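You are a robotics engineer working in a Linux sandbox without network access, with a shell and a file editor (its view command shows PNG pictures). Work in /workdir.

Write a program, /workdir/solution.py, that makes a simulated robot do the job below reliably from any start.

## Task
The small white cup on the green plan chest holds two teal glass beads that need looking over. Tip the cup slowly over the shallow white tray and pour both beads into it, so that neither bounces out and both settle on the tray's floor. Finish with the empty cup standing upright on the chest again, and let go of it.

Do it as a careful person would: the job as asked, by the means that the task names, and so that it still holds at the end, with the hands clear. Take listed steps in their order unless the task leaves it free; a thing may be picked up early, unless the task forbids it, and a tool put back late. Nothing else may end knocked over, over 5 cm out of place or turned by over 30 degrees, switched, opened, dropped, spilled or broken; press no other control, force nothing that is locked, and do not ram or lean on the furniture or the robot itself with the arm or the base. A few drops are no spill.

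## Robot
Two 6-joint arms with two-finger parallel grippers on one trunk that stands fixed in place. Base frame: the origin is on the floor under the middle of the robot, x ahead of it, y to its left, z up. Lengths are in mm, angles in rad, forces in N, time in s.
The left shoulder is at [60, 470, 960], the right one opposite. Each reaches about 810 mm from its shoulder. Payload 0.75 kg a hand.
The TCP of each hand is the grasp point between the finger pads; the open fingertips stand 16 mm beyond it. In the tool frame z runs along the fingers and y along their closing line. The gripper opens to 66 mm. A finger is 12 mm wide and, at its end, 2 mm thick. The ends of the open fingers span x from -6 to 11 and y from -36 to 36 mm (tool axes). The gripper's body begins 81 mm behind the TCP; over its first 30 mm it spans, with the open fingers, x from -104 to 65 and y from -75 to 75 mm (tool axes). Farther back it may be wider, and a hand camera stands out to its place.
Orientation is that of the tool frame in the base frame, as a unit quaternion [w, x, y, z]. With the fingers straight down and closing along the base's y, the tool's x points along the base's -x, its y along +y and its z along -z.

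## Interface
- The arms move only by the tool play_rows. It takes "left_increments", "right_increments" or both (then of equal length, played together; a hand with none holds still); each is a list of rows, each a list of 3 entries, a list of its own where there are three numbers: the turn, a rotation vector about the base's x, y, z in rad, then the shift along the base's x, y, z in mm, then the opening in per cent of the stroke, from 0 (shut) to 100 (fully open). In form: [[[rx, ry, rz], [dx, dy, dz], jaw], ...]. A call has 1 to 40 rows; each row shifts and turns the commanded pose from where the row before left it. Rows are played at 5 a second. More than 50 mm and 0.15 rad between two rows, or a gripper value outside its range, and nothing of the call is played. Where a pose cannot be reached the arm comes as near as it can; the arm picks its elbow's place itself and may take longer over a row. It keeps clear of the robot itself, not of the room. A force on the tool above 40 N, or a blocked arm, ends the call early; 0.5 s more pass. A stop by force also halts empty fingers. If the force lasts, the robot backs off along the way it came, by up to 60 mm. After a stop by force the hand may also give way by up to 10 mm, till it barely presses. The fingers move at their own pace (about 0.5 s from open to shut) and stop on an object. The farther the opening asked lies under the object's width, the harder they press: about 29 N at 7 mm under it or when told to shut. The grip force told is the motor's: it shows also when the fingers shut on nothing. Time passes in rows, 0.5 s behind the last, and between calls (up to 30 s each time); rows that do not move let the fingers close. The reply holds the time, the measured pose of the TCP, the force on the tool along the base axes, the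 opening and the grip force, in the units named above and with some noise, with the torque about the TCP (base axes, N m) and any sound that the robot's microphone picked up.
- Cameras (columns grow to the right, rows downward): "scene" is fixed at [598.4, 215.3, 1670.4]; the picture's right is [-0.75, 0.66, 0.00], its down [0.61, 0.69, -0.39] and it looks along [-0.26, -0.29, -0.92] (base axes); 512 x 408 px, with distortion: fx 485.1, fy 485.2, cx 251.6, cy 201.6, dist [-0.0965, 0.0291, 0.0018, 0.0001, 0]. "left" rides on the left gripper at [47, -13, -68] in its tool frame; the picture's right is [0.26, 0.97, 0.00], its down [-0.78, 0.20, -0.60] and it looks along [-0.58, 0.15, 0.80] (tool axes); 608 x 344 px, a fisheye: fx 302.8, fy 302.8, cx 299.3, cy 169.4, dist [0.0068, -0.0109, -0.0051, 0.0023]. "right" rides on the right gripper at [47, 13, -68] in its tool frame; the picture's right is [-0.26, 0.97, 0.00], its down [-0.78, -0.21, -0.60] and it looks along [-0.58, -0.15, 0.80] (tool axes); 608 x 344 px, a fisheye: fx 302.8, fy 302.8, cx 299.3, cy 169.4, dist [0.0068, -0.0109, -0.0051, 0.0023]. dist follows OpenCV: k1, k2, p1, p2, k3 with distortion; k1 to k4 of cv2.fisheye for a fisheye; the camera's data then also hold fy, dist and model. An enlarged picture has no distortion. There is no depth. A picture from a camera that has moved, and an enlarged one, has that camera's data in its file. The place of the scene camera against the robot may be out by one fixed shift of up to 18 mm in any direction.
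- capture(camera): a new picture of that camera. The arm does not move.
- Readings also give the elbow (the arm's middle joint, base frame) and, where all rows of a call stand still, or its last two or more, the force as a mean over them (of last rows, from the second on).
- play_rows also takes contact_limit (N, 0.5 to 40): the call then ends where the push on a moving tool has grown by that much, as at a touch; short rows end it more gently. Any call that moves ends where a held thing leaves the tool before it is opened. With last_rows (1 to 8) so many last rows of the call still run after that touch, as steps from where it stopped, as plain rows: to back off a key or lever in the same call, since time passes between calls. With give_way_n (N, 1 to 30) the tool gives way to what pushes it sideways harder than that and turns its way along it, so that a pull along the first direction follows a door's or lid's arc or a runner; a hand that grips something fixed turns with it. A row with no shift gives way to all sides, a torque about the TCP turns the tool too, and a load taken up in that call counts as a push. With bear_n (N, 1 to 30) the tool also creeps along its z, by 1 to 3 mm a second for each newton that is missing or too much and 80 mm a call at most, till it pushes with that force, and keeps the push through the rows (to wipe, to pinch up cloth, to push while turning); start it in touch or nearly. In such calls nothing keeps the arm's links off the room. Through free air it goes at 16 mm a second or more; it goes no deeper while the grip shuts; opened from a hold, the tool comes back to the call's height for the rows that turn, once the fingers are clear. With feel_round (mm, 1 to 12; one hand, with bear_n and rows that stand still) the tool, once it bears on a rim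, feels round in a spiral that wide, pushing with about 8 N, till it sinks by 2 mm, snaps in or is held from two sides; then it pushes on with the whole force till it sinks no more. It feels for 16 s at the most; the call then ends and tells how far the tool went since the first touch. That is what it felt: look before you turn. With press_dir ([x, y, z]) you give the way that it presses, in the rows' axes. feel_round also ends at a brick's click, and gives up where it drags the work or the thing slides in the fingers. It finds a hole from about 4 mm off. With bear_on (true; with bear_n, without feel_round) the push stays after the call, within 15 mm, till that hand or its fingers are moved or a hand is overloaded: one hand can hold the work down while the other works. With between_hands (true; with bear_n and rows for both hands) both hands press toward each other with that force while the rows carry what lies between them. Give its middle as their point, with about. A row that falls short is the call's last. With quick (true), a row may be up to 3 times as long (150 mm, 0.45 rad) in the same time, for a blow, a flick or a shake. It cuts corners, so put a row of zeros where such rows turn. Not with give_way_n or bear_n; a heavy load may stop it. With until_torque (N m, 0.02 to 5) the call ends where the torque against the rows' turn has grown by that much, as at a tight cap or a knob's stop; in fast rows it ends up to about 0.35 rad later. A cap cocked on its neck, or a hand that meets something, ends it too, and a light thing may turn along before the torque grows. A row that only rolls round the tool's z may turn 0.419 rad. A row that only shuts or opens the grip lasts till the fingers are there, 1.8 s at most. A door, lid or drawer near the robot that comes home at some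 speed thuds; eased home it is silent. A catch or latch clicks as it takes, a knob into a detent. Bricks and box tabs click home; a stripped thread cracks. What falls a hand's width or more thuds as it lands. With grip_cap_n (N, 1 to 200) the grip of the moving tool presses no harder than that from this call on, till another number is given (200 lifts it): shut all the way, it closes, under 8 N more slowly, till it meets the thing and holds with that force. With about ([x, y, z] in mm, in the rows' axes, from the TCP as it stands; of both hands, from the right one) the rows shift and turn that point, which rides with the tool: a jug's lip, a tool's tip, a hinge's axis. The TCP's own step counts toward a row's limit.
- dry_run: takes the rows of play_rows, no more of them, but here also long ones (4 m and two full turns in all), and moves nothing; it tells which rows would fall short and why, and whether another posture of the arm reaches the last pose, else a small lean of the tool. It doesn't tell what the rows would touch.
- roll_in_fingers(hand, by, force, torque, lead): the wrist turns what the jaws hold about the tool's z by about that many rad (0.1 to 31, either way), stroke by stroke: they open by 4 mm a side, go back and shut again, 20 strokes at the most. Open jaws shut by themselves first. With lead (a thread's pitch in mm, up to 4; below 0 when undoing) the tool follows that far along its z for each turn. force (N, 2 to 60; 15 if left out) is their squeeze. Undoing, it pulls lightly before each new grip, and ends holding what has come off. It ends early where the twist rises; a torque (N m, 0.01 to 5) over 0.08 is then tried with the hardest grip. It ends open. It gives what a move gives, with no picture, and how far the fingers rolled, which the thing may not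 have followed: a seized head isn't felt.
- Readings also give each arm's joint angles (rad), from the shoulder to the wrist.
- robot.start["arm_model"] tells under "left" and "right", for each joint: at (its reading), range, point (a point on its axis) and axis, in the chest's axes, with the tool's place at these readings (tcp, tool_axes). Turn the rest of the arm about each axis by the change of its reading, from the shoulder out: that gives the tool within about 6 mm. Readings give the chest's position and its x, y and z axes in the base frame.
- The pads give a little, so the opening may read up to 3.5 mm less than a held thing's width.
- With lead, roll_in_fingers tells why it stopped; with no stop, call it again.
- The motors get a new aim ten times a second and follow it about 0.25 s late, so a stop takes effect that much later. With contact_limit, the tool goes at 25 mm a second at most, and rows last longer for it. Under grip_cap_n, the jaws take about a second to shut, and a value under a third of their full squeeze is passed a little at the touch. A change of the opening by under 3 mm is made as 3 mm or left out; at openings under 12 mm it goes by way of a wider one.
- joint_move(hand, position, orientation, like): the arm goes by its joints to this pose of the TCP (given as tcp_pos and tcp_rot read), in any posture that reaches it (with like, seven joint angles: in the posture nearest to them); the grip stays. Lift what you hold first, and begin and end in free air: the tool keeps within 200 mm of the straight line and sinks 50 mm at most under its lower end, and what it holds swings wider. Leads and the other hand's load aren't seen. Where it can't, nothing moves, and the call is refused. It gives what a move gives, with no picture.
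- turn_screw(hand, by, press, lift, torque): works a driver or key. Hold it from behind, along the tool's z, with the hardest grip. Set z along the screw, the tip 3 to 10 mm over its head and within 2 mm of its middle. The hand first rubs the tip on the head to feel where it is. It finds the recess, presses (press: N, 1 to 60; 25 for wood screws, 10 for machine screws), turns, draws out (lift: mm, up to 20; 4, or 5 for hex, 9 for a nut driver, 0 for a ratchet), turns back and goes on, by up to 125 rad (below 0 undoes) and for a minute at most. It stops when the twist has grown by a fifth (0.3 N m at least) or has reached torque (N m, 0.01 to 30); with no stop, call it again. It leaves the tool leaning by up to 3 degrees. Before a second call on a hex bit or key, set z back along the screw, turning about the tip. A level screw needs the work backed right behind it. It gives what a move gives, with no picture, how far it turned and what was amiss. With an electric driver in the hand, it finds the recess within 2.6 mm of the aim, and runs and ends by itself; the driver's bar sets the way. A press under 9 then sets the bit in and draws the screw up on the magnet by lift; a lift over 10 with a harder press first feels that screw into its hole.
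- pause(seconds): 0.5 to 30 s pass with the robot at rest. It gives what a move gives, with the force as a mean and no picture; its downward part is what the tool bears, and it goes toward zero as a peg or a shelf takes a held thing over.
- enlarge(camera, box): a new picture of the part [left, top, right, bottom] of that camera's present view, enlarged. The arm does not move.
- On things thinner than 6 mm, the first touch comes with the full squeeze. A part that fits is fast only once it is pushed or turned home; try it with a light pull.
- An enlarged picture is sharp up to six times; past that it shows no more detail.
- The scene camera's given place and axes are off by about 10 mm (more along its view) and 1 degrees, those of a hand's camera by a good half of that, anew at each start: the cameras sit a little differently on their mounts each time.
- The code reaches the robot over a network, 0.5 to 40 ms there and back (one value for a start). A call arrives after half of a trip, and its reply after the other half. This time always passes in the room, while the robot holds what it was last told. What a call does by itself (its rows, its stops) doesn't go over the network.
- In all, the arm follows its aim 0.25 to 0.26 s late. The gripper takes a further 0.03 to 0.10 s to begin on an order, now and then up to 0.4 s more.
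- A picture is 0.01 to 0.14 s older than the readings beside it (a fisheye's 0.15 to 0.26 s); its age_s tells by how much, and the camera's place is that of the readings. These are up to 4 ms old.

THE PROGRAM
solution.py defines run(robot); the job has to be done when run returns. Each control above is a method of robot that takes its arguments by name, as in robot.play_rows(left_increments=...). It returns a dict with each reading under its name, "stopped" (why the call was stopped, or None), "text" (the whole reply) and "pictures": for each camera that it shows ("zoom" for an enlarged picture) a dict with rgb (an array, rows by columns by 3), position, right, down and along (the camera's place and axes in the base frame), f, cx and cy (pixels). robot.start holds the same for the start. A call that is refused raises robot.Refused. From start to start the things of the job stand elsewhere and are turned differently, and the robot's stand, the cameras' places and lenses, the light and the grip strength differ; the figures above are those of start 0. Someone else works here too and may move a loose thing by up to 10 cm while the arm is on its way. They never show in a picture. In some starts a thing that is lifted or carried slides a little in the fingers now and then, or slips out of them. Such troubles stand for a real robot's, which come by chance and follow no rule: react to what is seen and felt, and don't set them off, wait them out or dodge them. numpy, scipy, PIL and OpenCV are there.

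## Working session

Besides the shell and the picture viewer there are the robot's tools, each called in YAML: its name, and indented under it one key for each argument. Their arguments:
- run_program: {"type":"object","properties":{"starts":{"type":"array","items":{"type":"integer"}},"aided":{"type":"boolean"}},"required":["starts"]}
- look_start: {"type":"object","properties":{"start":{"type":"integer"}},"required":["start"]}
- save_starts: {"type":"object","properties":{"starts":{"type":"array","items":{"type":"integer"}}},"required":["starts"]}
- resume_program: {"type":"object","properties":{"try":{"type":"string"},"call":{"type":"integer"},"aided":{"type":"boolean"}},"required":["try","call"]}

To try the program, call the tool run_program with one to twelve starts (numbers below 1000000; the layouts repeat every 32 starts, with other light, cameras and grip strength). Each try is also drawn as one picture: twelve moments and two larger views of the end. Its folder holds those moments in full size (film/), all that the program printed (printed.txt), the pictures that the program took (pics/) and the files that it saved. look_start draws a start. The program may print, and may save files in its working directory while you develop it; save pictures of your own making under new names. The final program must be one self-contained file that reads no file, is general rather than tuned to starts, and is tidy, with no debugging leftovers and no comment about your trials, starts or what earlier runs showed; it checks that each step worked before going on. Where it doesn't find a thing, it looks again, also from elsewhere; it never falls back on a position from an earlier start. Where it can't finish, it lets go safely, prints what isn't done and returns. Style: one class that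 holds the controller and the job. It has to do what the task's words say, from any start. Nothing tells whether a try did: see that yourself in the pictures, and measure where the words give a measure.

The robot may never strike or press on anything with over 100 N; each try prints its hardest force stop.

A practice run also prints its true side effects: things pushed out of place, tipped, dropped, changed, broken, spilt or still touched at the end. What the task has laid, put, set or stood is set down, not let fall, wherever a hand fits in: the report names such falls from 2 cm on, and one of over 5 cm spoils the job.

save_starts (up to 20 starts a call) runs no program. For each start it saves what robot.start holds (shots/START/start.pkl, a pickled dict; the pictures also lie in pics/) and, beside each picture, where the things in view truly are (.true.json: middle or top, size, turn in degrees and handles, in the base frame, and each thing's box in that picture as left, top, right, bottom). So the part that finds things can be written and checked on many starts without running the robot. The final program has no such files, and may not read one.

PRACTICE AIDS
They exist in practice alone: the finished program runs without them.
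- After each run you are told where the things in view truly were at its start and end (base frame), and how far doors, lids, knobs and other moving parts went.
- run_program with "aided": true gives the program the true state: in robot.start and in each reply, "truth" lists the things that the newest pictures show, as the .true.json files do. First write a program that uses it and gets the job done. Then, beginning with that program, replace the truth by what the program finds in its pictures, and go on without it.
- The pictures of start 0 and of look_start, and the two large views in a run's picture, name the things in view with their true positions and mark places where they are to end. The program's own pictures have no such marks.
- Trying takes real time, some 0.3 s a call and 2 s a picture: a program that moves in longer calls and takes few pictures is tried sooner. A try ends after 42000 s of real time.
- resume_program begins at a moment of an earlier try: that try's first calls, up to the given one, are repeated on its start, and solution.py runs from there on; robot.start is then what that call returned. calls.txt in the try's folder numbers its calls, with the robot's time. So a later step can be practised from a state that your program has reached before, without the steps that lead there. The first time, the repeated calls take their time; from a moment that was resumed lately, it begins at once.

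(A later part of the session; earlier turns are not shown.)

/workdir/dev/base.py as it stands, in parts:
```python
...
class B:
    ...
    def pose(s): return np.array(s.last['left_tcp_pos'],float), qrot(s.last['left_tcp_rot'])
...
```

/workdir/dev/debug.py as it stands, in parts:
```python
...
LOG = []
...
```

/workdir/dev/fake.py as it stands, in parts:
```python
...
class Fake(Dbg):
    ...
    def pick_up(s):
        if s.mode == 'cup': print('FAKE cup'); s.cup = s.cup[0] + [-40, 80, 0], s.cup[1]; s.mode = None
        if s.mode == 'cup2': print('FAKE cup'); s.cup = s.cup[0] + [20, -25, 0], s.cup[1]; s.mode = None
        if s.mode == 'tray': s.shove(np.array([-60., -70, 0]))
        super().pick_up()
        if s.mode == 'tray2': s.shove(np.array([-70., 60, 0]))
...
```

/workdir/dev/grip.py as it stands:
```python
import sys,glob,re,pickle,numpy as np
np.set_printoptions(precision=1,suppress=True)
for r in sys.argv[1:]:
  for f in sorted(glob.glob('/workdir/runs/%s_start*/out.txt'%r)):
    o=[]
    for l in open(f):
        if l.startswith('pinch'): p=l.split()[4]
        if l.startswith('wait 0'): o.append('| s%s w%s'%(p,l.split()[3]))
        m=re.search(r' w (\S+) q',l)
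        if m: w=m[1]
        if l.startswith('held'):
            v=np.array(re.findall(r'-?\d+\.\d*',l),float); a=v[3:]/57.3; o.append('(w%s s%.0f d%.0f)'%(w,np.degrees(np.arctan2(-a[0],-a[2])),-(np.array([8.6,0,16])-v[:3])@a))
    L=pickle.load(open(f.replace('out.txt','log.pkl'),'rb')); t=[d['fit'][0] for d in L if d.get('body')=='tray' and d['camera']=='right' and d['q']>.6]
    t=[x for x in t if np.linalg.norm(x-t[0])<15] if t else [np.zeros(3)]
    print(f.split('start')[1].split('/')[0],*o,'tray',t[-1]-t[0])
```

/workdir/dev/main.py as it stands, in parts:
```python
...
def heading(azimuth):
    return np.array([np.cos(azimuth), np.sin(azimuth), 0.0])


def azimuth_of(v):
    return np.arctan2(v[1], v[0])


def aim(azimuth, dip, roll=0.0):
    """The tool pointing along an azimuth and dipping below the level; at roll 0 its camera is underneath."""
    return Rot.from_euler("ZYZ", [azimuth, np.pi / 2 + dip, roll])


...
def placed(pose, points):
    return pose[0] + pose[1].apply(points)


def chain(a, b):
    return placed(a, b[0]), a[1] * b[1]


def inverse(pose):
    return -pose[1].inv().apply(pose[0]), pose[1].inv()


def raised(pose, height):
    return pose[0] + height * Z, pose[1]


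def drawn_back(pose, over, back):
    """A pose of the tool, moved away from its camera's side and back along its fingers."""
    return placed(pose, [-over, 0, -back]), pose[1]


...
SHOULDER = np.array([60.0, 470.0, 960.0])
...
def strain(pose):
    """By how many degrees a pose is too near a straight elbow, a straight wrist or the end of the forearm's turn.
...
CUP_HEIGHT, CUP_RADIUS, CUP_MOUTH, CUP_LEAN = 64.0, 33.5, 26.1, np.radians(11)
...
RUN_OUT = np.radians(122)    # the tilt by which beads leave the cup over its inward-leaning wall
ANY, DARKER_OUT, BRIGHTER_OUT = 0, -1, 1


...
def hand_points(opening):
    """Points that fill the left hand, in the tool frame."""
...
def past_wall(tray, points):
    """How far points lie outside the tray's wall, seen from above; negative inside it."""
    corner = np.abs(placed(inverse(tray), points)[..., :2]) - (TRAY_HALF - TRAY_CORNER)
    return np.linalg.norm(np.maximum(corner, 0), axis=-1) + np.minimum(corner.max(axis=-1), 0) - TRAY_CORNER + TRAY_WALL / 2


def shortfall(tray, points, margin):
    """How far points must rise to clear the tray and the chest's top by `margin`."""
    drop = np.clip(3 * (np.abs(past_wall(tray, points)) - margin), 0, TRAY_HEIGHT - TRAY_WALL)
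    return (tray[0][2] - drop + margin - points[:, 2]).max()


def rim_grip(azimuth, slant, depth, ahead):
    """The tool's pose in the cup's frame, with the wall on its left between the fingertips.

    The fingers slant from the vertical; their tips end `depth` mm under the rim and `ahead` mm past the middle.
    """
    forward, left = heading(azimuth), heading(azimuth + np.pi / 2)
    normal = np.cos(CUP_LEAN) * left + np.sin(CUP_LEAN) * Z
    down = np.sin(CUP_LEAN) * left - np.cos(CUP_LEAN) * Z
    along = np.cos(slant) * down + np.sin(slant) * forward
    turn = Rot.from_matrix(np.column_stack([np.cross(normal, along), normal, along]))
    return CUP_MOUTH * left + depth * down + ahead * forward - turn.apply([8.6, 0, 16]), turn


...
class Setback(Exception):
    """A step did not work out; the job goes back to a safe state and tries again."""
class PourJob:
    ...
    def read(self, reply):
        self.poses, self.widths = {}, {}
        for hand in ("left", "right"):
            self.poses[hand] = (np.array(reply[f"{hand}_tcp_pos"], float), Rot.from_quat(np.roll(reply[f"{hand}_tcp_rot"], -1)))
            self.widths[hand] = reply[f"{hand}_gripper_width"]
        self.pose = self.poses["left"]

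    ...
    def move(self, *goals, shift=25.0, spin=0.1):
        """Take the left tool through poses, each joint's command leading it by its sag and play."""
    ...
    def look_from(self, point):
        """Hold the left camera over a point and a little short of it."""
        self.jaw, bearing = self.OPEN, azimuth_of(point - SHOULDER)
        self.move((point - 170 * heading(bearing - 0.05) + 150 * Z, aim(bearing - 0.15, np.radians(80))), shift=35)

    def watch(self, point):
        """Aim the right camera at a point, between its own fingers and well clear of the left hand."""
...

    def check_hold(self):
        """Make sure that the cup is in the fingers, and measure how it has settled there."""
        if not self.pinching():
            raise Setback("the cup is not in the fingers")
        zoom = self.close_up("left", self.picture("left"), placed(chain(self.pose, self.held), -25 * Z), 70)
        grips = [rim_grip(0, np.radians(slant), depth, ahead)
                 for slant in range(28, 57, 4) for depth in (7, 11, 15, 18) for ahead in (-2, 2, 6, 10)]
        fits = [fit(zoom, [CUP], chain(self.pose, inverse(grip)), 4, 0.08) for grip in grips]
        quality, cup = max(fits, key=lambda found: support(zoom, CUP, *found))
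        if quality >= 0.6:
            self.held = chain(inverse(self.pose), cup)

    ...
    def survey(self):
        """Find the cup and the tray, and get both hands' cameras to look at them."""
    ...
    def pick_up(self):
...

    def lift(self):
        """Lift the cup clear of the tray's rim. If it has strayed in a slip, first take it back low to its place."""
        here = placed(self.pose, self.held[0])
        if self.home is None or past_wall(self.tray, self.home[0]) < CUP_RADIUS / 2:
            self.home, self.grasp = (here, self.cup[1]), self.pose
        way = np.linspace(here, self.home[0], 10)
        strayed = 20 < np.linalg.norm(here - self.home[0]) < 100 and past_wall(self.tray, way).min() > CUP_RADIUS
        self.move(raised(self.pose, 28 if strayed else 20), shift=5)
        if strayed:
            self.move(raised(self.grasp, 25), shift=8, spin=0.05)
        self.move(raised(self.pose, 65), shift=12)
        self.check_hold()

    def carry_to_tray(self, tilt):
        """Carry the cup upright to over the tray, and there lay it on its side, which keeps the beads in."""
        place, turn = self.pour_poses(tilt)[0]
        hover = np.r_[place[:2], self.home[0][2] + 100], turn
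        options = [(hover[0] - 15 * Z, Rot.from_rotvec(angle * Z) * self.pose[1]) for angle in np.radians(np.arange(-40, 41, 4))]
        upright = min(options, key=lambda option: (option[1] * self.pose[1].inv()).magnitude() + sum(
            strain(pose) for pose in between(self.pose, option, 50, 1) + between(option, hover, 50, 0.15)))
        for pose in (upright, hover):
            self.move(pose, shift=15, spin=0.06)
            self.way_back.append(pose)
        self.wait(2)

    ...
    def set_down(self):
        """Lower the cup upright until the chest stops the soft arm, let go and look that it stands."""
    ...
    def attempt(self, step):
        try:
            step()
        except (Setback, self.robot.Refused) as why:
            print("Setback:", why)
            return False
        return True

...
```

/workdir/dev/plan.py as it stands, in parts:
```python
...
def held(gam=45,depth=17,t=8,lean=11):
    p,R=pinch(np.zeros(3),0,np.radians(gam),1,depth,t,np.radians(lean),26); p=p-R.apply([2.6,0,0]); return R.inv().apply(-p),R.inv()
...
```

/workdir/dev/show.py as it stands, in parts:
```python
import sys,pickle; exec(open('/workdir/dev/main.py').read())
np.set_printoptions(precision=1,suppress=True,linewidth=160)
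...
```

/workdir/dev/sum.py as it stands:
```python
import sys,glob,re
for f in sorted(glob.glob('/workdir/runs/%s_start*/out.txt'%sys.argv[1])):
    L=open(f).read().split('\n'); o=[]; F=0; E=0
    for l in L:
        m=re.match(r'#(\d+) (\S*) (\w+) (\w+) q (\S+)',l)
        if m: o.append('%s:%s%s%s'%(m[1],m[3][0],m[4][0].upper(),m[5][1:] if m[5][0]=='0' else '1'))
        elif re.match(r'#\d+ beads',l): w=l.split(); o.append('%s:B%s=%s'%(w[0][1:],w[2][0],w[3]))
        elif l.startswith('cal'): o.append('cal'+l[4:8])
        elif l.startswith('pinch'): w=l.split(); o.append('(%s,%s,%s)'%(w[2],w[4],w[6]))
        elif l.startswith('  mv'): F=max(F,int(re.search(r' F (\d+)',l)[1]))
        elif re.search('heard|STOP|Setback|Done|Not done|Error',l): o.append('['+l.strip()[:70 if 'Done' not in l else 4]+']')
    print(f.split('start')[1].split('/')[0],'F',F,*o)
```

```bash
cd /workdir; python - <<'E'
s=open('dev/main.py').read()
s=s.replace("ANY, DARKER_OUT, BRIGHTER_OUT = 0, -1, 1\n","FINGER_END = np.array([8.6, 0, 16])    # the corner of the shut fingers that dips deepest, in the tool frame\nANY, DARKER_OUT, BRIGHTER_OUT = 0, -1, 1\n")
s=s.replace("turn.apply([8.6, 0, 16]), turn","turn.apply(FINGER_END), turn")
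s=s.replace('''        self.jaw, bearing = self.OPEN, azimuth_of(point - SHOULDER)
        self.move((point - 170 * heading(bearing - 0.05) + 150 * Z, aim(bearing - 0.15, np.radians(80))), shift=35)
''','''        self.jaw, bearing = self.OPEN, azimuth_of(point - SHOULDER)
        short = max(170, np.hypot(*(point - SHOULDER)[:2]) - 535)
        self.move((point - short * heading(bearing - 0.05) + 150 * Z, aim(bearing - 0.15, np.radians(80))), shift=35)
''')
a=s.index('    def lift(self)'); b=s.index('    def carry_to_tray')
s=s[:a]+'''    def lift(self):
        """Take the cup off the chest, check the hold and lift it clear of the tray's rim.

        A cup that has strayed in a slip is first taken back to its place; one that has slid is gripped anew.
        """
        here, depth = placed(self.pose, self.held[0]), self.grip_depth()
        in_tray = past_wall(self.tray, here) < 0
        strayed = self.home is not None and 20 < np.linalg.norm(here - self.home[0]) < 120 and (
            past_wall(self.tray, np.linspace(here, self.home[0], 10)).min() > CUP_RADIUS)
        if self.home is None or not (strayed or in_tray):
            self.home, self.grasp = (here, self.cup[1]), self.pose
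        self.move(raised(self.pose, 28), shift=5)
        if strayed:
            self.move(raised(self.grasp, 25), shift=8, spin=0.05)
        self.check_hold()
        if self.grip_depth() < 0.55 * depth and not in_tray:
            self.set_down()
            raise Setback("the cup has slid in the fingers")
        self.move(raised(self.pose, 57), shift=12)

'''+s[b:]
s=s.replace('''    def check_hold(self):''','''    def grip_depth(self):
        return -placed(inverse(self.held), FINGER_END)[2]

    def check_hold(self):''')
open('dev/main.py','w').write(s)
E
sed -n '/def let_go/,$p' dev/main.py
```

```text
    def let_go(self):
        self.wait(4, max(self.jaw, self.ASTRIDE))
        self.held = None
        self.move(drawn_back(self.pose, 11, 18), drawn_back(self.pose, 14, 56), shift=6)

    def recover(self):
        """Get clear after a setback: with the cup to over its place, without it to where the camera sees about."""
        if self.held is None:
            self.let_go()
        else:
            self.move(raised(self.pose, 25), shift=8)
            self.retrace()
            if self.pinching():
                return
            self.held = None
        if self.cup is not None:
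            self.look_from(self.cup[0])

    def inspect(self):
        """Draw the hand back and count the beads in the tray, from further sides while one is missing."""
        self.look_from(self.cup[0])
        for camera in ("right", "scene", "left"):
            if self.beads < BEADS:
                if camera == "left":
                    self.look_from(self.tray[0] + 60 * Z)
                self.beads = max(self.beads, self.count_beads(camera))

    def work(self):
        """Do what is left of the job. While a bead is missing from the tray, the cup is tipped again and further."""
        if self.held is None:
            self.survey()
            if not self.poured or past_wall(self.tray, self.cup[0]) < 0:
                self.pick_up()
        if self.held is not None:
            if not self.poured:
                self.pour()
            self.set_down()
        self.standing = True
        self.inspect()
        self.poured = self.beads >= BEADS or not self.tilts

    def attempt(self, step):
        try:
            step()
        except (Setback, self.robot.Refused) as why:
            print("Setback:", why)
            return False
        return True

    def run(self):
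        for _ in range(9):
            if not self.attempt(self.work):
                self.attempt(self.recover)
            elif self.poured:
                break
        if self.held is not None:
            self.standing = self.attempt(self.set_down)
            self.attempt(self.let_go if self.held is not None else self.inspect)
        if self.beads < BEADS:
            print(f"Not done: {self.beads} of {BEADS} beads are seen in the tray.")
        if not self.standing:
            print("Not done: the cup is not seen standing on the chest.")
        if self.standing and self.beads >= BEADS:
            print("Done: both beads lie in the tray and the cup stands on the chest.")


def run(robot):
    PourJob(robot).run()
```

```bash
cd /workdir; sed -i 's/for _ in range(9):/for _ in range(12):/' dev/main.py; sed -i "s/MODE = {.*}\[round(t\[0\])\]/MODE = {441: 'far'}.get(round(t[0]))/" dev/fake.py; sed -i 's/        super().pick_up()/        Dbg.pick_up(s)/' dev/fake.py; grep -n MODE dev/fake.py | cut -c1-220; cat dev/main.py dev/debug.py dev/fake.py > solution.py; python -c "import solution"
```

```text
18:    buf = io.StringIO(); t = [t['centre'] for t in robot.start['truth'] if t['name'] == 'developing tray'][0]; MODE = {441: 'far'}.get(round(t[0]))
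21:            job = Fake(robot); job.mode = MODE
```

run_program:
  starts: [199,200,143,163,202]
  aided: true

```text
start 199: the program ran to its end; ended at 137 s after 116 calls; force stops 0; side effects: none; picture: runs/020_start199/film.png
truly, at the start (base frame, mm): glazed cup middle [629.0, 106.0, 808.0], turned 45.0 degrees; developing tray middle [441.0, -55.0, 801.0], turned -127.0 degrees; barrel bead middle [623.0, 100.0, 787.0], turned 45.0 degrees; light box power switch middle [439.0, -213.0, 789.0], turned to -0.0 degrees (shut 0.0, open 50.0)
truly, at the end (base frame, mm): glazed cup middle [685.0, 33.0, 808.0], turned 85.0 degrees; developing tray middle [441.0, -55.0, 801.0], turned -127.0 degrees; barrel bead middle [458.0, 15.0, 787.0], turned 134.0 degrees; barrel bead middle [422.0, -42.0, 785.0], turned -101.0 degrees; record player speed dial middle [806.0, 134.0, 857.0], turned to 0.0 degrees (shut 0.0, open 60.0); light box power switch middle [439.0, -213.0, 789.0], turned to -0.0 degrees (shut 0.0, open 50.0); plan chest prints drawer middle [743.0, 63.0, 702.0], slid to 0.0 (shut 0.0, open 403.0); tracing sheet middle [608.0, -226.0, 812.0], turned 45.0 degrees
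truly, parts that move: light box power switch turns from 0 (shut) to 50 (open) degrees: -0 at the start, -0 to -0 on the way, -0 at the end; record player speed dial turns from 0 (shut) to 60 (open) degrees: 0 at the start, 0 to 0 on the way, 0 at the end; plan chest prints drawer slides from 0 (shut) to 403 (open) mm: 0 at the start, 0 to 0 on the way, 0 at the end; plan chest postcards drawer slides from 0 (shut) to 403 (open) mm: 0 at the start, 0 to 0 on the way, 0 at the end; record player cue lever turns from 0 (shut) to 50 (open) degrees: 0 at the start, 0 to 0 on the way, 0 at the end; record player tone arm turns from 0 (shut) to 32 (open) degrees: 0 at the start, 0 to 0 on the way, 0 at the end; plan chest paintings drawer slides from 0 (shut) to 403 (open) mm: 0 at the start, 0 to 0 on the way, 0 at the end; record player platter turns from 0 (shut) to 360 (open) degrees: 0 at the start, 0 to 0 on the way, 0 at the end

start 200: the program ran to its end; ended at 144 s after 124 calls; force stops 0; side effects: none; picture: runs/020_start200/film.png
truly, at the start (base frame, mm): glazed cup middle [629.0, 106.0, 808.0], turned 45.0 degrees; developing tray middle [498.0, -4.0, 801.0], turned 47.0 degrees; barrel bead middle [623.0, 100.0, 787.0], turned 45.0 degrees; light box power switch middle [439.0, -213.0, 789.0], turned to -0.0 degrees (shut 0.0, open 50.0)
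truly, at the end (base frame, mm): glazed cup middle [632.0, 105.0, 808.0], turned 75.0 degrees; developing tray middle [499.0, -2.0, 801.0], turned 47.0 degrees; barrel bead middle [466.0, -53.0, 787.0], turned -44.0 degrees; barrel bead middle [403.0, -33.0, 785.0], turned -150.0 degrees; light box power switch middle [439.0, -213.0, 789.0], turned to -0.0 degrees (shut 0.0, open 50.0); record player speed dial middle [806.0, 134.0, 857.0], turned to 0.0 degrees (shut 0.0, open 60.0); tracing sheet middle [608.0, -226.0, 812.0], turned 45.0 degrees; plan chest prints drawer middle [743.0, 63.0, 702.0], slid to 0.0 (shut 0.0, open 403.0); light box middle [608.0, -226.0, 793.0], turned -135.0 degrees
truly, parts that move: light box power switch turns from 0 (shut) to 50 (open) degrees: -0 at the start, -0 to -0 on the way, -0 at the end; record player speed dial turns from 0 (shut) to 60 (open) degrees: 0 at the start, 0 to 0 on the way, 0 at the end; plan chest prints drawer slides from 0 (shut) to 403 (open) mm: 0 at the start, 0 to 0 on the way, 0 at the end; plan chest postcards drawer slides from 0 (shut) to 403 (open) mm: 0 at the start, 0 to 0 on the way, 0 at the end; record player cue lever turns from 0 (shut) to 50 (open) degrees: 0 at the start, 0 to 0 on the way, 0 at the end; record player tone arm turns from 0 (shut) to 32 (open) degrees: 0 at the start, 0 to 0 on the way, 0 at the end; plan chest paintings drawer slides from 0 (shut) to 403 (open) mm: 0 at the start, 0 to 0 on the way, 0 at the end; record player platter turns from 0 (shut) to 360 (open) degrees: 0 at the start, 0 to 0 on the way, 0 at the end

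start 143: the program ran to its end; ended at 90 s after 65 calls; force stops 0; side effects: none; picture: runs/020_start143/film.png
truly, at the start (base frame, mm): glazed cup middle [629.0, 106.0, 808.0], turned 45.0 degrees; developing tray middle [443.0, -55.0, 801.0], turned -127.0 degrees; barrel bead middle [623.0, 100.0, 787.0], turned 45.0 degrees; light box power switch middle [439.0, -213.0, 789.0], turned to -0.0 degrees (shut 0.0, open 50.0)
truly, at the end (base frame, mm): glazed cup middle [630.0, 109.0, 808.0], turned 56.0 degrees; developing tray middle [443.0, -55.0, 801.0], turned -127.0 degrees; barrel bead middle [422.0, 2.0, 785.0], turned 18.0 degrees; barrel bead middle [462.0, 50.0, 787.0], turned -109.0 degrees; light box power switch middle [439.0, -213.0, 789.0], turned to -0.0 degrees (shut 0.0, open 50.0); record player speed dial middle [806.0, 134.0, 857.0], turned to 0.0 degrees (shut 0.0, open 60.0); plan chest prints drawer middle [743.0, 63.0, 702.0], slid to 0.0 (shut 0.0, open 403.0); tracing sheet middle [608.0, -226.0, 812.0], turned 45.0 degrees
truly, parts that move: light box power switch turns from 0 (shut) to 50 (open) degrees: -0 at the start, -0 to -0 on the way, -0 at the end; record player speed dial turns from 0 (shut) to 60 (open) degrees: 0 at the start, 0 to 0 on the way, 0 at the end; plan chest prints drawer slides from 0 (shut) to 403 (open) mm: 0 at the start, 0 to 0 on the way, 0 at the end; plan chest postcards drawer slides from 0 (shut) to 403 (open) mm: 0 at the start, 0 to 0 on the way, 0 at the end; record player cue lever turns from 0 (shut) to 50 (open) degrees: 0 at the start, 0 to 0 on the way, 0 at the end; record player tone arm turns from 0 (shut) to 32 (open) degrees: 0 at the start,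 0 to 0 on the way, 0 at the end; plan chest paintings drawer slides from 0 (shut) to 403 (open) mm: 0 at the start, 0 to 0 on the way, 0 at the end; record player platter turns from 0 (shut) to 360 (open) degrees: 0 at the start, 0 to 0 on the way, 0 at the end

start 163: the program ran to its end; ended at 87 s after 64 calls; force stops 0; side effects: none; picture: runs/020_start163/film.png
truly, at the start (base frame, mm): glazed cup middle [629.0, 106.0, 808.0], turned 45.0 degrees; developing tray middle [497.0, -2.0, 801.0], turned 49.0 degrees; barrel bead middle [623.0, 100.0, 787.0], turned 45.0 degrees; light box power switch middle [439.0, -213.0, 789.0], turned to -0.0 degrees (shut 0.0, open 50.0)
truly, at the end (base frame, mm): glazed cup middle [639.0, 101.0, 808.0], turned 58.0 degrees; developing tray middle [497.0, -2.0, 801.0], turned 49.0 degrees; barrel bead middle [523.0, 104.0, 787.0], turned 180.0 degrees; barrel bead middle [446.0, -9.0, 785.0], turned -29.0 degrees; light box power switch middle [439.0, -213.0, 789.0], turned to -0.0 degrees (shut 0.0, open 50.0); record player speed dial middle [806.0, 134.0, 857.0], turned to 0.0 degrees (shut 0.0, open 60.0); tracing sheet middle [608.0, -226.0, 812.0], turned 45.0 degrees; plan chest prints drawer middle [743.0, 63.0, 702.0], slid to 0.0 (shut 0.0, open 403.0); light box middle [608.0, -226.0, 793.0], turned -135.0 degrees
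truly, parts that move: light box power switch turns from 0 (shut) to 50 (open) degrees: -0 at the start, -0 to -0 on the way, -0 at the end; record player speed dial turns from 0 (shut) to 60 (open) degrees: 0 at the start, 0 to 0 on the way, 0 at the end; plan chest prints drawer slides from 0 (shut) to 403 (open) mm: 0 at the start, 0 to 0 on the way, 0 at the end; plan chest postcards drawer slides from 0 (shut) to 403 (open) mm: 0 at the start, 0 to 0 on the way, 0 at the end; record player cue lever turns from 0 (shut) to 50 (open) degrees: 0 at the start, 0 to 0 on the way, 0 at the end; record player tone arm turns from 0 (shut) to 32 (open) degrees: 0 at the start, 0 to 0 on the way, 0 at the end; plan chest paintings drawer slides from 0 (shut) to 403 (open) mm: 0 at the start, 0 to 0 on the way, 0 at the end; record player platter turns from 0 (shut) to 360 (open) degrees: 0 at the start, 0 to 0 on the way, 0 at the end

start 202: the program ran to its end; ended at 111 s after 94 calls; force stops 0; side effects: none; picture: runs/020_start202/film.png
truly, at the start (base frame, mm): glazed cup middle [629.0, 106.0, 808.0], turned 45.0 degrees; developing tray middle [478.0, -16.0, 801.0], turned -135.0 degrees; barrel bead middle [636.0, 112.0, 787.0], turned 45.0 degrees; barrel bead middle [623.0, 100.0, 787.0], turned 45.0 degrees; light box power switch middle [439.0, -213.0, 789.0], turned to -0.0 degrees (shut 0.0, open 50.0); tracing sheet middle [608.0, -226.0, 812.0], turned 45.0 degrees
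truly, at the end (base frame, mm): glazed cup middle [642.0, 107.0, 808.0], turned 51.0 degrees; developing tray middle [478.0, -16.0, 801.0], turned -135.0 degrees; barrel bead middle [470.0, -121.0, 787.0], turned 58.0 degrees; barrel bead middle [477.0, 30.0, 785.0], turned -61.0 degrees; light box power switch middle [439.0, -213.0, 789.0], turned to -0.0 degrees (shut 0.0, open 50.0); record player speed dial middle [806.0, 134.0, 857.0], turned to 0.0 degrees (shut 0.0, open 60.0); tracing sheet middle [608.0, -226.0, 812.0], turned 45.0 degrees; plan chest prints drawer middle [743.0, 63.0, 702.0], slid to 0.0 (shut 0.0, open 403.0); light box middle [608.0, -226.0, 793.0], turned -135.0 degrees
truly, parts that move: light box power switch turns from 0 (shut) to 50 (open) degrees: -0 at the start, -0 to -0 on the way, -0 at the end; record player speed dial turns from 0 (shut) to 60 (open) degrees: 0 at the start, 0 to 0 on the way, 0 at the end; plan chest prints drawer slides from 0 (shut) to 403 (open) mm: 0 at the start, 0 to 0 on the way, 0 at the end; plan chest postcards drawer slides from 0 (shut) to 403 (open) mm: 0 at the start, 0 to 0 on the way, 0 at the end; record player cue lever turns from 0 (shut) to 50 (open) degrees: 0 at the start, 0 to 0 on the way, 0 at the end; record player tone arm turns from 0 (shut) to 32 (open) degrees: 0 at the start, 0 to 0 on the way, 0 at the end; plan chest paintings drawer slides from 0 (shut) to 403 (open) mm: 0 at the start, 0 to 0 on the way, 0 at the end; record player platter turns from 0 (shut) to 360 (open) degrees: 0 at the start, 0 to 0 on the way, 0 at the end
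```

```bash
cd /workdir; python dev/sum.py 020 | sed -e 's/stopped in row/r/g; s/(left hand): the held thing left the tool; [a-z ]*//g' | cut -c1-700; python dev/grip.py 020; for n in 200 202; do grep -E "STOP|heard|wait 0|lift|held|truth|carry|tip" runs/020_start$n/out.txt | cut -c1-130 | head -32; echo; done
```

```text
143 F 27 0:sC1 1:sT.85 cal0.99 2:lC1 3:rT.90 4:rC.93 (22,48,-35) 5:lC.83 6:rT.90 (22,48,-35) 7:lC.78 8:lC.72 9:lC.78 10:rT.73 11:rC.73 12:lC.69 13:lC.89 14:rT.88 15:Br=2 [Done]
163 F 29 0:sC1 1:sT.84 cal0.98 2:lC.97 3:rT.90 4:rC.79 (22,48,-17) 5:lC.72 6:rT.90 (18,48,-29) 7:lC.71 8:lC.82 9:lC.88 10:rT.76 11:rC.75 [heard: thud] 12:lC.73 13:lC.74 14:rT.86 15:Br=2 [Done]
199 F 36 0:sC1 1:sT.93 cal0.98 2:lC1 3:rT.89 4:rC.93 5:lC.74 6:rT.85 7:lC.79 8:lC.91 9:lC.82 10:lC.77 11:sC1 12:sT.78 13:sT.04 14:sT.75 15:sT.32 cal0.98 16:lC1 17:rT.91 18:rC.94 (19,58,-32) 19:lC.69 20:rT.85 (15,58,-32) 21:lC.65 22:lC.89 23:lC.94 24:rT.73 25:rC.82 26:lC.83 27:lC.75 28:rT.86 29:Br=2 [Done]
200 F 26 0:sC1 1:sT.87 cal0.98 2:lC.99 3:rT.92 4:rC.82 (26,48,-10) 5:lC.79 6:rT.95 (26,48,-8) 7:lC.77 8:lC.80 [STOP r 13 ] [Setback: r 13 ] 9:sC.56 10:sC.34 11:sC.36 12:sC.44 13:sT.94 14:lC.35 15:lC.45 16:lC.31 17:lC.33 18:rC.84 19:rC.34 20:rC.25 21:rC.29 22:sC.69 23:sC.37 24:sC.27 25:sC.34 26:lC.89 27:lC.94 28:rT.90 29:rC.99 (26,46,0) 30:lC.85 31:rT.85 (27,44,-3) 32:lC.81 33:lC.70 34:lC.88 35:rT.77 36:rC.66 37:rC.67 38:sT.72 39:sC.97 40:lC.80 41:lC.80 42:rT.90 43:Br=2 [Done]
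202 F 26 0:sC.99 1:sT.93 cal0.98 2:lC.98 3:rT.93 4:rC.91 (26,48,-29) 5:lC.87 6:rT.94 (26,48,-29) 7:lC.74 [STOP r 7 ] [Setback: r 7 ] 8:sC.99 9:sT.90 10:lC.98 11:rT.90 12:rC.93 (22,48,-29) 13:lC.82 14:rT.93 (26,48,-29) 15:lC.78 16:lC.79 17:lC.80 18:rT.80 19:rC.80 20:lC.75 21:lC.89 22:rT.89 23:Br=2 [Done]
143 | s48 w8.3 (w8.3 s46 d14) (w6.1 s35 d15) (w5.8 s35 d14) tray [ 0.2 -0.8  0.3]
163 | s48 w9.0 (w7.3 s41 d14) (w7.1 s41 d15) (w6.1 s31 d13) tray [-0.1 -0.3 -0. ]
199 | s48 w6.0 (w3.0 s43 d10) (w3.0 s43 d10) | s58 w4.6 (w2.8 s54 d6) (w2.8 s53 d7) (w2.8 s53 d6) tray [0.5 0.3 0. ]
200 | s48 w7.7 (w5.6 s36 d14) | s44 w8.0 (w8.0 s44 d16) (w7.3 s42 d15) (w7.3 s40 d15) tray [ 1.8  2.2 -0. ]
202 | s48 w8.0 | s48 w8.3 (w5.8 s36 d14) (w5.1 s35 d14) (w4.5 s35 d14) tray [-0.1  0.4 -0.2]
     truth [('glaz', [629.0, 106.0, 808.0], 0), ('deve', [498.0, -4.0, 801.0], 0), ('barr', [623.0, 100.0, 787.0], 0)]
     truth [('glaz', [629.0, 106.0, 808.0], 0), ('deve', [498.0, -4.0, 801.0], 0)]
wait 0.0 w 7.7
     truth [('glaz', [632.0, 108.0, 808.0], 1), ('deve', [498.0, -4.0, 801.0], 0)]
  mv t25 lift<pick_up<pick_up [644. 139. 867.] err [-0.7  2.  -7.2] F 11 w 5.6 q [ 67. -44.  28.  48.]
#8 check_hold<lift<pick_up<pick_up left cup q 0.80 
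held [ -0.6 -26.6  -0.7] [-32.9   9.7 -45.9]
  mv t28 lift<pick_up<pick_up [644. 141. 917.] err [-2.  -0.7 -3.6] F 9 w 5.6 q [ 64. -36.  35.  40.]
   STOP stopped in row 13 (left hand): the held thing left the tool; the commanded pose is now the measured one [-0.8, 1.0, -1.8] 
Setback: stopped in row 13 (left hand): the held thing left the tool; the commanded pose is now the measured one
     truth [('glaz', [543.0, 55.0, 812.0], 0), ('deve', [499.0, -3.0, 801.0], 0)]
     truth [('glaz', [543.0, 55.0, 812.0], 0), ('deve', [499.0, -3.0, 801.0], 0)]
wait 0.0 w 8.0
     truth [('glaz', [546.0, 54.0, 812.0], 1), ('deve', [499.0, -2.0, 801.0], 0)]
  mv t79 lift<pick_up<pick_up [561.  86. 872.] err [-1.8  0.1 -5.2] F 10 w 8.0 q [ 78. -41.  29.  45.]
#33 check_hold<lift<pick_up<pick_up left cup q 0.70 
held [ -2.3 -25.7  -3.2] [-39.3  11.7 -40. ]
  mv t82 lift<pick_up<pick_up [559.  86. 924.] err [ 0.3 -2.5 -1.8] F 11 w 8.0 q [ 74. -34.  35.  37.]
  mv t85 carry_to_tray<pour [471.  18. 925.] err [0.9 0.  2.1] F 8 w 8.0 q [ 76. -42.  42.  52.]
  mv t90 carry_to_tray<pour [471.  18. 940.] err [-1.   0.2  0.9] F 20 w 7.3 q [ 103. -151.   29.   78.]
#34 check_hold<tip<pour left cup q 0.88 
held [ -3.6 -24.3  -5. ] [-36.8  17.1 -40.5]
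#35 tip<pour right tray q 0.77 [494. -16. 831.] d [ 0.8  0.8 -0.4] ang 0.3
     truth [('glaz', [476.0, 10.0, 902.0], 57), ('deve', [499.0, -2.0, 801.0], 0), ('barr', [485.0, 2.0, 882.0], 108), ('barr', [4
#36 tip<pour right cup q 0.66 [442.  -3. 925.] d [-7.6 -4.2 -2.9] ang 3.4
#37 tip<pour right cup q 0.67 [443.  -3. 925.] d [-14.1 -21.8   5.2] ang 3.4
#38 tip<pour scene tray q 0.72 [499.  -9. 832.] d [ 0.7  0.7 -0.9] ang 0.6
     truth [('glaz', [476.0, 10.0, 903.0], 57), ('deve', [499.0, -2.0, 801.0], 0), ('barr', [484.0, 19.0, 883.0], 59)]
#39 tip<pour scene cup q 0.97 [448.   3. 928.] d [-8.8 -4.4 -1.3] ang 2.7
  mv t99 tip<pour [480.  22. 866.] err [-0.8  1.2  2.6] F 13 w 7.3 q [ 102. -153.   41.   83.]
  mv t111 tip<pour [480.  22. 897.] err [-1.9  0.6 -1.2] F 7 w 7.3 q [ 102. -154.   55.  -40.]
     truth [('glaz', [496.0, 16.0, 925.0], 133), ('deve', [499.0, -2.0, 801.0], 0), ('barr', [466.0, -53.0, 787.0], 90), ('barr', 

     truth [('glaz', [629.0, 106.0, 808.0], 0), ('deve', [478.0, -16.0, 801.0], 0), ('barr', [636.0, 112.0, 787.0], 0), ('barr', [
     truth [('glaz', [629.0, 106.0, 808.0], 0), ('deve', [478.0, -16.0, 801.0], 0), ('barr', [636.0, 112.0, 787.0], 0), ('barr', [
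wait 0.0 w 8.0
     truth [('glaz', [632.0, 109.0, 808.0], 1), ('deve', [478.0, -16.0, 801.0], 0), ('barr', [638.0, 116.0, 788.0], 1), ('barr', [
   STOP stopped in row 7 (left hand): the held thing left the tool; the commanded pose is now the measured one [-10.7, 7.6, 0.4] [
Setback: stopped in row 7 (left hand): the held thing left the tool; the commanded pose is now the measured one
     truth [('glaz', [634.0, 104.0, 808.0], 0), ('deve', [478.0, -16.0, 801.0], 0), ('barr', [641.0, 107.0, 787.0], 0), ('barr', [
     truth [('glaz', [634.0, 104.0, 808.0], 0), ('deve', [478.0, -16.0, 801.0], 0), ('barr', [641.0, 107.0, 787.0], 0), ('barr', [
wait 0.0 w 8.3
     truth [('glaz', [637.0, 108.0, 808.0], 1), ('deve', [478.0, -16.0, 801.0], 0), ('barr', [644.0, 111.0, 788.0], 1), ('barr', [
  mv t48 lift<pick_up<pick_up [652. 141. 867.] err [-0.8  0.9 -6.8] F 10 w 5.8 q [ 64. -41.  30.  44.]
#16 check_hold<lift<pick_up<pick_up left cup q 0.79 
held [ -1.2 -26.1  -0.5] [-32.7  10.6 -45.8]
  mv t51 lift<pick_up<pick_up [651. 142. 918.] err [ 0.7 -0.5 -1.1] F 15 w 5.8 q [ 60. -33.  36.  35.]
  mv t55 carry_to_tray<pour [449.  19. 925.] err [0.4 1.6 2.8] F 9 w 5.8 q [ 78. -51.  48.  69.]
  mv t62 carry_to_tray<pour [449.  19. 940.] err [1.3 0.8 3.7] F 16 w 5.1 q [ 108. -155.   44.   84.]
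#17 check_hold<tip<pour left cup q 0.80 
held [ -0.8 -26.9  -1.3] [-32.5  10.6 -46. ]
#18 tip<pour right tray q 0.80 [479. -18. 826.] d [-0.1  0.2 -0. ] ang 0.4
     truth [('glaz', [461.0, 3.0, 904.0], 70), ('deve', [478.0, -16.0, 801.0], 0), ('barr', [464.0, -7.0, 886.0], 145), ('barr', [
#19 tip<pour right cup q 0.80 [433.   5. 916.] d [-13.    8.2  -4.2] ang 4.0
  mv t68 tip<pour [463.  11. 883.] err [-2.9  0.9 -2.8] F 14 w 5.1 q [ 104. -157.   52.   87.]
  mv t80 tip<pour [463.  11. 939.] err [ 2.   1.2 -1.2] F 14 w 5.1 q [ 103. -155.   60.  -34.]
     truth [('glaz', [483.0, 4.0, 965.0], 132), ('deve', [478.0, -16.0, 801.0], 0), ('barr', [470.0, -121.0, 787.0], 90), ('barr',
  mv t87 tip<pour [463.  11. 883.] err [2.8 1.2 1.4] F 19 w 4.5 q [ 103. -159.   53.   88.]
held [ -0.3 -25.9  -1.1] [-32.   10.3 -46.4]
     truth [('glaz', [640.0, 108.0, 809.0], 3), ('deve', [478.0, -16.0, 801.0], 0), ('barr', [470.0, -121.0, 787.0], 90), ('barr',
     truth [('glaz', [642.0, 107.0, 808.0], 0), ('deve', [478.0, -16.0, 801.0], 0), ('barr', [470.0, -121.0, 787.0], 90), ('barr',
     truth [('glaz', [642.0, 107.0, 808.0], 0), ('deve', [478.0, -16.0, 801.0], 0), ('barr', [470.0, -121.0, 787.0], 90), ('barr',
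```

```bash
cd /workdir; cat > dev/cyc.py <<'E'

def grip_at(azimuth, slant, cap):
    chord, tip, slope = 36.0, 10 * np.cos(slant), np.tan(np.radians(77) - slant)
    depth = min((chord - tip) * slope, cap)
    return rim_grip(azimuth, slant, depth, (depth / slope - tip) / 2)
class Cyc(Dbg):
    kind = (48, 17)
    def choose_pinch(s):
        b = azimuth_of(s.cup[0] - SHOULDER); pts = hand_points(36); far = np.hypot(*(s.cup[0] - SHOULDER)[:2]) > 705
        g = lambda o: grip_at(b + np.radians(o), np.radians(48 if far else s.kind[0]), s.kind[1])
        o = min(range(0, 41, 4), key=lambda o: strain(chain(s.cup, g(o))) + 2 * max(shortfall(s.tray, s.cup[0] + placed(g(o), pts), 8), 0) + .1 * abs(o - 8))
        s.used = 48 if far else s.kind[0]; print('pinch az', o, 'slant', s.used, 'overlap 0'); return g(o)
    def follow_tray(s): pass
    def cycle(s):
        if s.held is None:
            if s.lost: s.survey(); s.lost = False
            s.pick_up()
        s.check_hold(); print('CYC top', s.used, 'w', s.widths['left'], 'd %.0f' % s.grip_depth()); s.set_down()
        s.move(drawn_back(s.pose, 8, 12))
def run(robot):
    buf = io.StringIO()
    with contextlib.redirect_stdout(buf):
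        try:
            j = Cyc(robot); j.lost = True; bad = 0
            for k in range(12):
                j.kind = [(38, 23), (48, 17)][k % 2]; print('CYC start', j.kind)
                try: j.cycle(); bad = 0
                except Setback as e:
                    print('CYC fail', getattr(j, 'used', 0), str(e)[:60], 'z %.0f' % j.pose[0][2]); j.attempt(j.recover); j.lost = True
                    bad += 'stand' in str(e)
                    if bad > 1: break
        except Exception: print(traceback.format_exc())
    open('out.txt', 'w').write(buf.getvalue()); pickle.dump(LOG, open('log.pkl', 'wb'))
E
sed 's/for depth in (7, 11, 15, 18)/for depth in (7, 11, 15, 19, 23)/' dev/main.py | cat - dev/debug.py dev/cyc.py > solution.py; python -c "import solution"
```

```text
(no output)
```

run_program:
  starts: [200,143,163,202]
  aided: true

```text
start 200: the program ran to its end; ended at 320 s after 324 calls; force stops 2, the hardest at 40 N; side effects: ware is still touched; picture: runs/021_start200/film.png
truly, at the start (base frame, mm): glazed cup middle [629.0, 106.0, 808.0], turned 45.0 degrees; developing tray middle [498.0, -4.0, 801.0], turned 47.0 degrees; barrel bead middle [623.0, 100.0, 787.0], turned 45.0 degrees; light box power switch middle [439.0, -213.0, 789.0], turned to -0.0 degrees (shut 0.0, open 50.0)
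truly, at the end (base frame, mm): glazed cup middle [699.0, 78.0, 870.0], turned 148.0 degrees; developing tray middle [498.0, -4.0, 801.0], turned 47.0 degrees; record player speed dial middle [806.0, 134.0, 857.0], turned to 0.0 degrees (shut 0.0, open 60.0); plan chest prints drawer middle [743.0, 63.0, 702.0], slid to 0.0 (shut 0.0, open 403.0); record player cue lever middle [898.0, -47.0, 876.0], turned to 0.1 degrees (shut 0.0, open 50.0); record player tone arm middle [921.0, -22.0, 883.0], turned to 0.0 degrees (shut 0.0, open 32.0); record player middle [990.0, 127.0, 823.0], turned -135.0 degrees; plan chest postcards drawer middle [743.0, 63.0, 604.0], slid to 0.0 (shut 0.0, open 403.0); record player platter middle [1025.0, 163.0, 858.0], turned to 0.0 degrees (shut 0.0, open 360.0); light box power switch middle [439.0, -213.0, 789.0], turned to -0.0 degrees (shut 0.0, open 50.0); tracing sheet middle [608.0, -226.0, 812.0], turned 45.0 degrees; light box middle [608.0, -226.0, 793.0], turned -135.0 degrees; plan chest paintings drawer middle [743.0, 63.0, 506.0], slid to 0.0 (shut 0.0, open 403.0); record player power switch middle [1019.0, 360.0, 857.0], turned to -0.0 degrees (shut 0.0, open 50.0); record player plug middle [1081.0, -105.0, 936.0], turned -135.0 degrees
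truly, parts that move: light box power switch turns from 0 (shut) to 50 (open) degrees: -0 at the start, -0 to -0 on the way, -0 at the end; record player speed dial turns from 0 (shut) to 60 (open) degrees: 0 at the start, 0 to 0 on the way, 0 at the end; plan chest prints drawer slides from 0 (shut) to 403 (open) mm: 0 at the start, 0 to 0 on the way, 0 at the end; plan chest postcards drawer slides from 0 (shut) to 403 (open) mm: 0 at the start, 0 to 0 on the way, 0 at the end; record player cue lever turns from 0 (shut) to 50 (open) degrees: 0 at the start, 0 to 0.1 on the way, 0.1 at the end; record player tone arm turns from 0 (shut) to 32 (open) degrees: 0 at the start, 0 to 0 on the way, 0 at the end; record player platter turns from 0 (shut) to 360 (open) degrees: 0 at the start, 0 to 0 on the way, 0 at the end; plan chest paintings drawer slides from 0 (shut) to 403 (open) mm: 0 at the start, 0 to 0 on the way, 0 at the end

start 143: the program ran to its end; ended at 398 s after 395 calls; force stops 0; side effects: none; picture: runs/021_start143/film.png
truly, at the start (base frame, mm): glazed cup middle [629.0, 106.0, 808.0], turned 45.0 degrees; developing tray middle [443.0, -55.0, 801.0], turned -127.0 degrees; barrel bead middle [623.0, 100.0, 787.0], turned 45.0 degrees; light box power switch middle [439.0, -213.0, 789.0], turned to -0.0 degrees (shut 0.0, open 50.0)
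truly, at the end (base frame, mm): glazed cup middle [653.0, 99.0, 808.0], turned 155.0 degrees; developing tray middle [443.0, -55.0, 801.0], turned -127.0 degrees; record player speed dial middle [806.0, 134.0, 857.0], turned to 0.0 degrees (shut 0.0, open 60.0); plan chest prints drawer middle [743.0, 63.0, 702.0], slid to 0.0 (shut 0.0, open 403.0); record player cue lever middle [898.0, -47.0, 876.0], turned to 0.0 degrees (shut 0.0, open 50.0); record player tone arm middle [921.0, -22.0, 883.0], turned to 0.0 degrees (shut 0.0, open 32.0); plan chest postcards drawer middle [743.0, 63.0, 604.0], slid to 0.0 (shut 0.0, open 403.0); light box power switch middle [439.0, -213.0, 789.0], turned to -0.0 degrees (shut 0.0, open 50.0); tracing sheet middle [608.0, -226.0, 812.0], turned 45.0 degrees; light box middle [608.0, -226.0, 793.0], turned -135.0 degrees; record player middle [990.0, 127.0, 823.0], turned -135.0 degrees; record player platter middle [1025.0, 162.0, 858.0], turned to 0.0 degrees (shut 0.0, open 360.0); plan chest paintings drawer middle [743.0, 63.0, 506.0], slid to 0.0 (shut 0.0, open 403.0)
truly, parts that move: light box power switch turns from 0 (shut) to 50 (open) degrees: -0 at the start, -0 to -0 on the way, -0 at the end; record player speed dial turns from 0 (shut) to 60 (open) degrees: 0 at the start, 0 to 0 on the way, 0 at the end; plan chest prints drawer slides from 0 (shut) to 403 (open) mm: 0 at the start, 0 to 0 on the way, 0 at the end; plan chest postcards drawer slides from 0 (shut) to 403 (open) mm: 0 at the start, 0 to 0 on the way, 0 at the end; record player cue lever turns from 0 (shut) to 50 (open) degrees: 0 at the start, 0 to 0 on the way, 0 at the end; record player tone arm turns from 0 (shut) to 32 (open) degrees: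 0 at the start, 0 to 0 on the way, 0 at the end; record player platter turns from 0 (shut) to 360 (open) degrees: 0 at the start, 0 to 0 on the way, 0 at the end; plan chest paintings drawer slides from 0 (shut) to 403 (open) mm: 0 at the start, 0 to 0 on the way, 0 at the end

start 163: the program ran to its end; ended at 407 s after 414 calls; force stops 0; side effects: ware tipped; picture: runs/021_start163/film.png
truly, at the start (base frame, mm): glazed cup middle [629.0, 106.0, 808.0], turned 45.0 degrees; developing tray middle [497.0, -2.0, 801.0], turned 49.0 degrees; barrel bead middle [623.0, 100.0, 787.0], turned 45.0 degrees; light box power switch middle [439.0, -213.0, 789.0], turned to -0.0 degrees (shut 0.0, open 50.0)
truly, at the end (base frame, mm): glazed cup middle [722.0, 157.0, 806.0], turned -66.0 degrees; developing tray middle [497.0, -2.0, 801.0], turned 49.0 degrees; barrel bead middle [737.0, 170.0, 786.0], turned 27.0 degrees; light box power switch middle [439.0, -213.0, 789.0], turned to -0.0 degrees (shut 0.0, open 50.0); tracing sheet middle [608.0, -226.0, 812.0], turned 45.0 degrees; light box middle [608.0, -226.0, 793.0], turned -135.0 degrees; record player speed dial middle [806.0, 134.0, 857.0], turned to 0.0 degrees (shut 0.0, open 60.0)
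truly, parts that move: light box power switch turns from 0 (shut) to 50 (open) degrees: -0 at the start, -0 to -0 on the way, -0 at the end; record player speed dial turns from 0 (shut) to 60 (open) degrees: 0 at the start, 0 to 0 on the way, 0 at the end; plan chest prints drawer slides from 0 (shut) to 403 (open) mm: 0 at the start, 0 to 0 on the way, 0 at the end; plan chest postcards drawer slides from 0 (shut) to 403 (open) mm: 0 at the start, 0 to 0 on the way, 0 at the end; record player cue lever turns from 0 (shut) to 50 (open) degrees: 0 at the start, 0 to 0 on the way, 0 at the end; record player tone arm turns from 0 (shut) to 32 (open) degrees: 0 at the start, 0 to 0 on the way, 0 at the end; plan chest paintings drawer slides from 0 (shut) to 403 (open) mm: 0 at the start, 0 to 0 on the way, 0 at the end; record player platter turns from 0 (shut) to 360 (open) degrees: 0 at the start, 0 to 0 on the way, 0 at the end

start 202: the program ran to its end; ended at 374 s after 378 calls; force stops 0; side effects: none; picture: runs/021_start202/film.png
truly, at the start (base frame, mm): glazed cup middle [629.0, 106.0, 808.0], turned 45.0 degrees; developing tray middle [478.0, -16.0, 801.0], turned -135.0 degrees; barrel bead middle [636.0, 112.0, 787.0], turned 45.0 degrees; barrel bead middle [623.0, 100.0, 787.0], turned 45.0 degrees; light box power switch middle [439.0, -213.0, 789.0], turned to -0.0 degrees (shut 0.0, open 50.0); tracing sheet middle [608.0, -226.0, 812.0], turned 45.0 degrees
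truly, at the end (base frame, mm): glazed cup middle [673.0, 98.0, 808.0], turned 163.0 degrees; developing tray middle [478.0, -16.0, 801.0], turned -135.0 degrees; barrel bead middle [672.0, 108.0, 787.0], turned -37.0 degrees; barrel bead middle [668.0, 93.0, 787.0], turned -173.0 degrees; record player speed dial middle [806.0, 134.0, 857.0], turned to 0.0 degrees (shut 0.0, open 60.0); plan chest prints drawer middle [743.0, 63.0, 702.0], slid to 0.0 (shut 0.0, open 403.0); record player cue lever middle [898.0, -47.0, 876.0], turned to 0.0 degrees (shut 0.0, open 50.0); record player tone arm middle [921.0, -22.0, 883.0], turned to 0.0 degrees (shut 0.0, open 32.0); light box power switch middle [439.0, -213.0, 789.0], turned to -0.0 degrees (shut 0.0, open 50.0); record player middle [990.0, 127.0, 823.0], turned -135.0 degrees; tracing sheet middle [608.0, -226.0, 812.0], turned 45.0 degrees; light box middle [608.0, -226.0, 793.0], turned -135.0 degrees; record player platter middle [1025.0, 162.0, 858.0], turned to 0.0 degrees (shut 0.0, open 360.0); record player power switch middle [1019.0, 360.0, 857.0], turned to -0.0 degrees (shut 0.0, open 50.0)
truly, parts that move: light box power switch turns from 0 (shut) to 50 (open) degrees: -0 at the start, -0 to -0 on the way, -0 at the end; record player speed dial turns from 0 (shut) to 60 (open) degrees: 0 at the start, 0 to 0 on the way, 0 at the end; plan chest prints drawer slides from 0 (shut) to 403 (open) mm: 0 at the start, 0 to 0 on the way, 0 at the end; plan chest postcards drawer slides from 0 (shut) to 403 (open) mm: 0 at the start, 0 to 0 on the way, 0 at the end; record player cue lever turns from 0 (shut) to 50 (open) degrees: 0 at the start, 0 to 0 on the way, 0 at the end; record player tone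 arm turns from 0 (shut) to 32 (open) degrees: 0 at the start, 0 to 0 on the way, 0 at the end; record player platter turns from 0 (shut) to 360 (open) degrees: 0 at the start, 0 to 0 on the way, 0 at the end; plan chest paintings drawer slides from 0 (shut) to 403 (open) mm: 0 at the start, 0 to 0 on the way, 0 at the end
```

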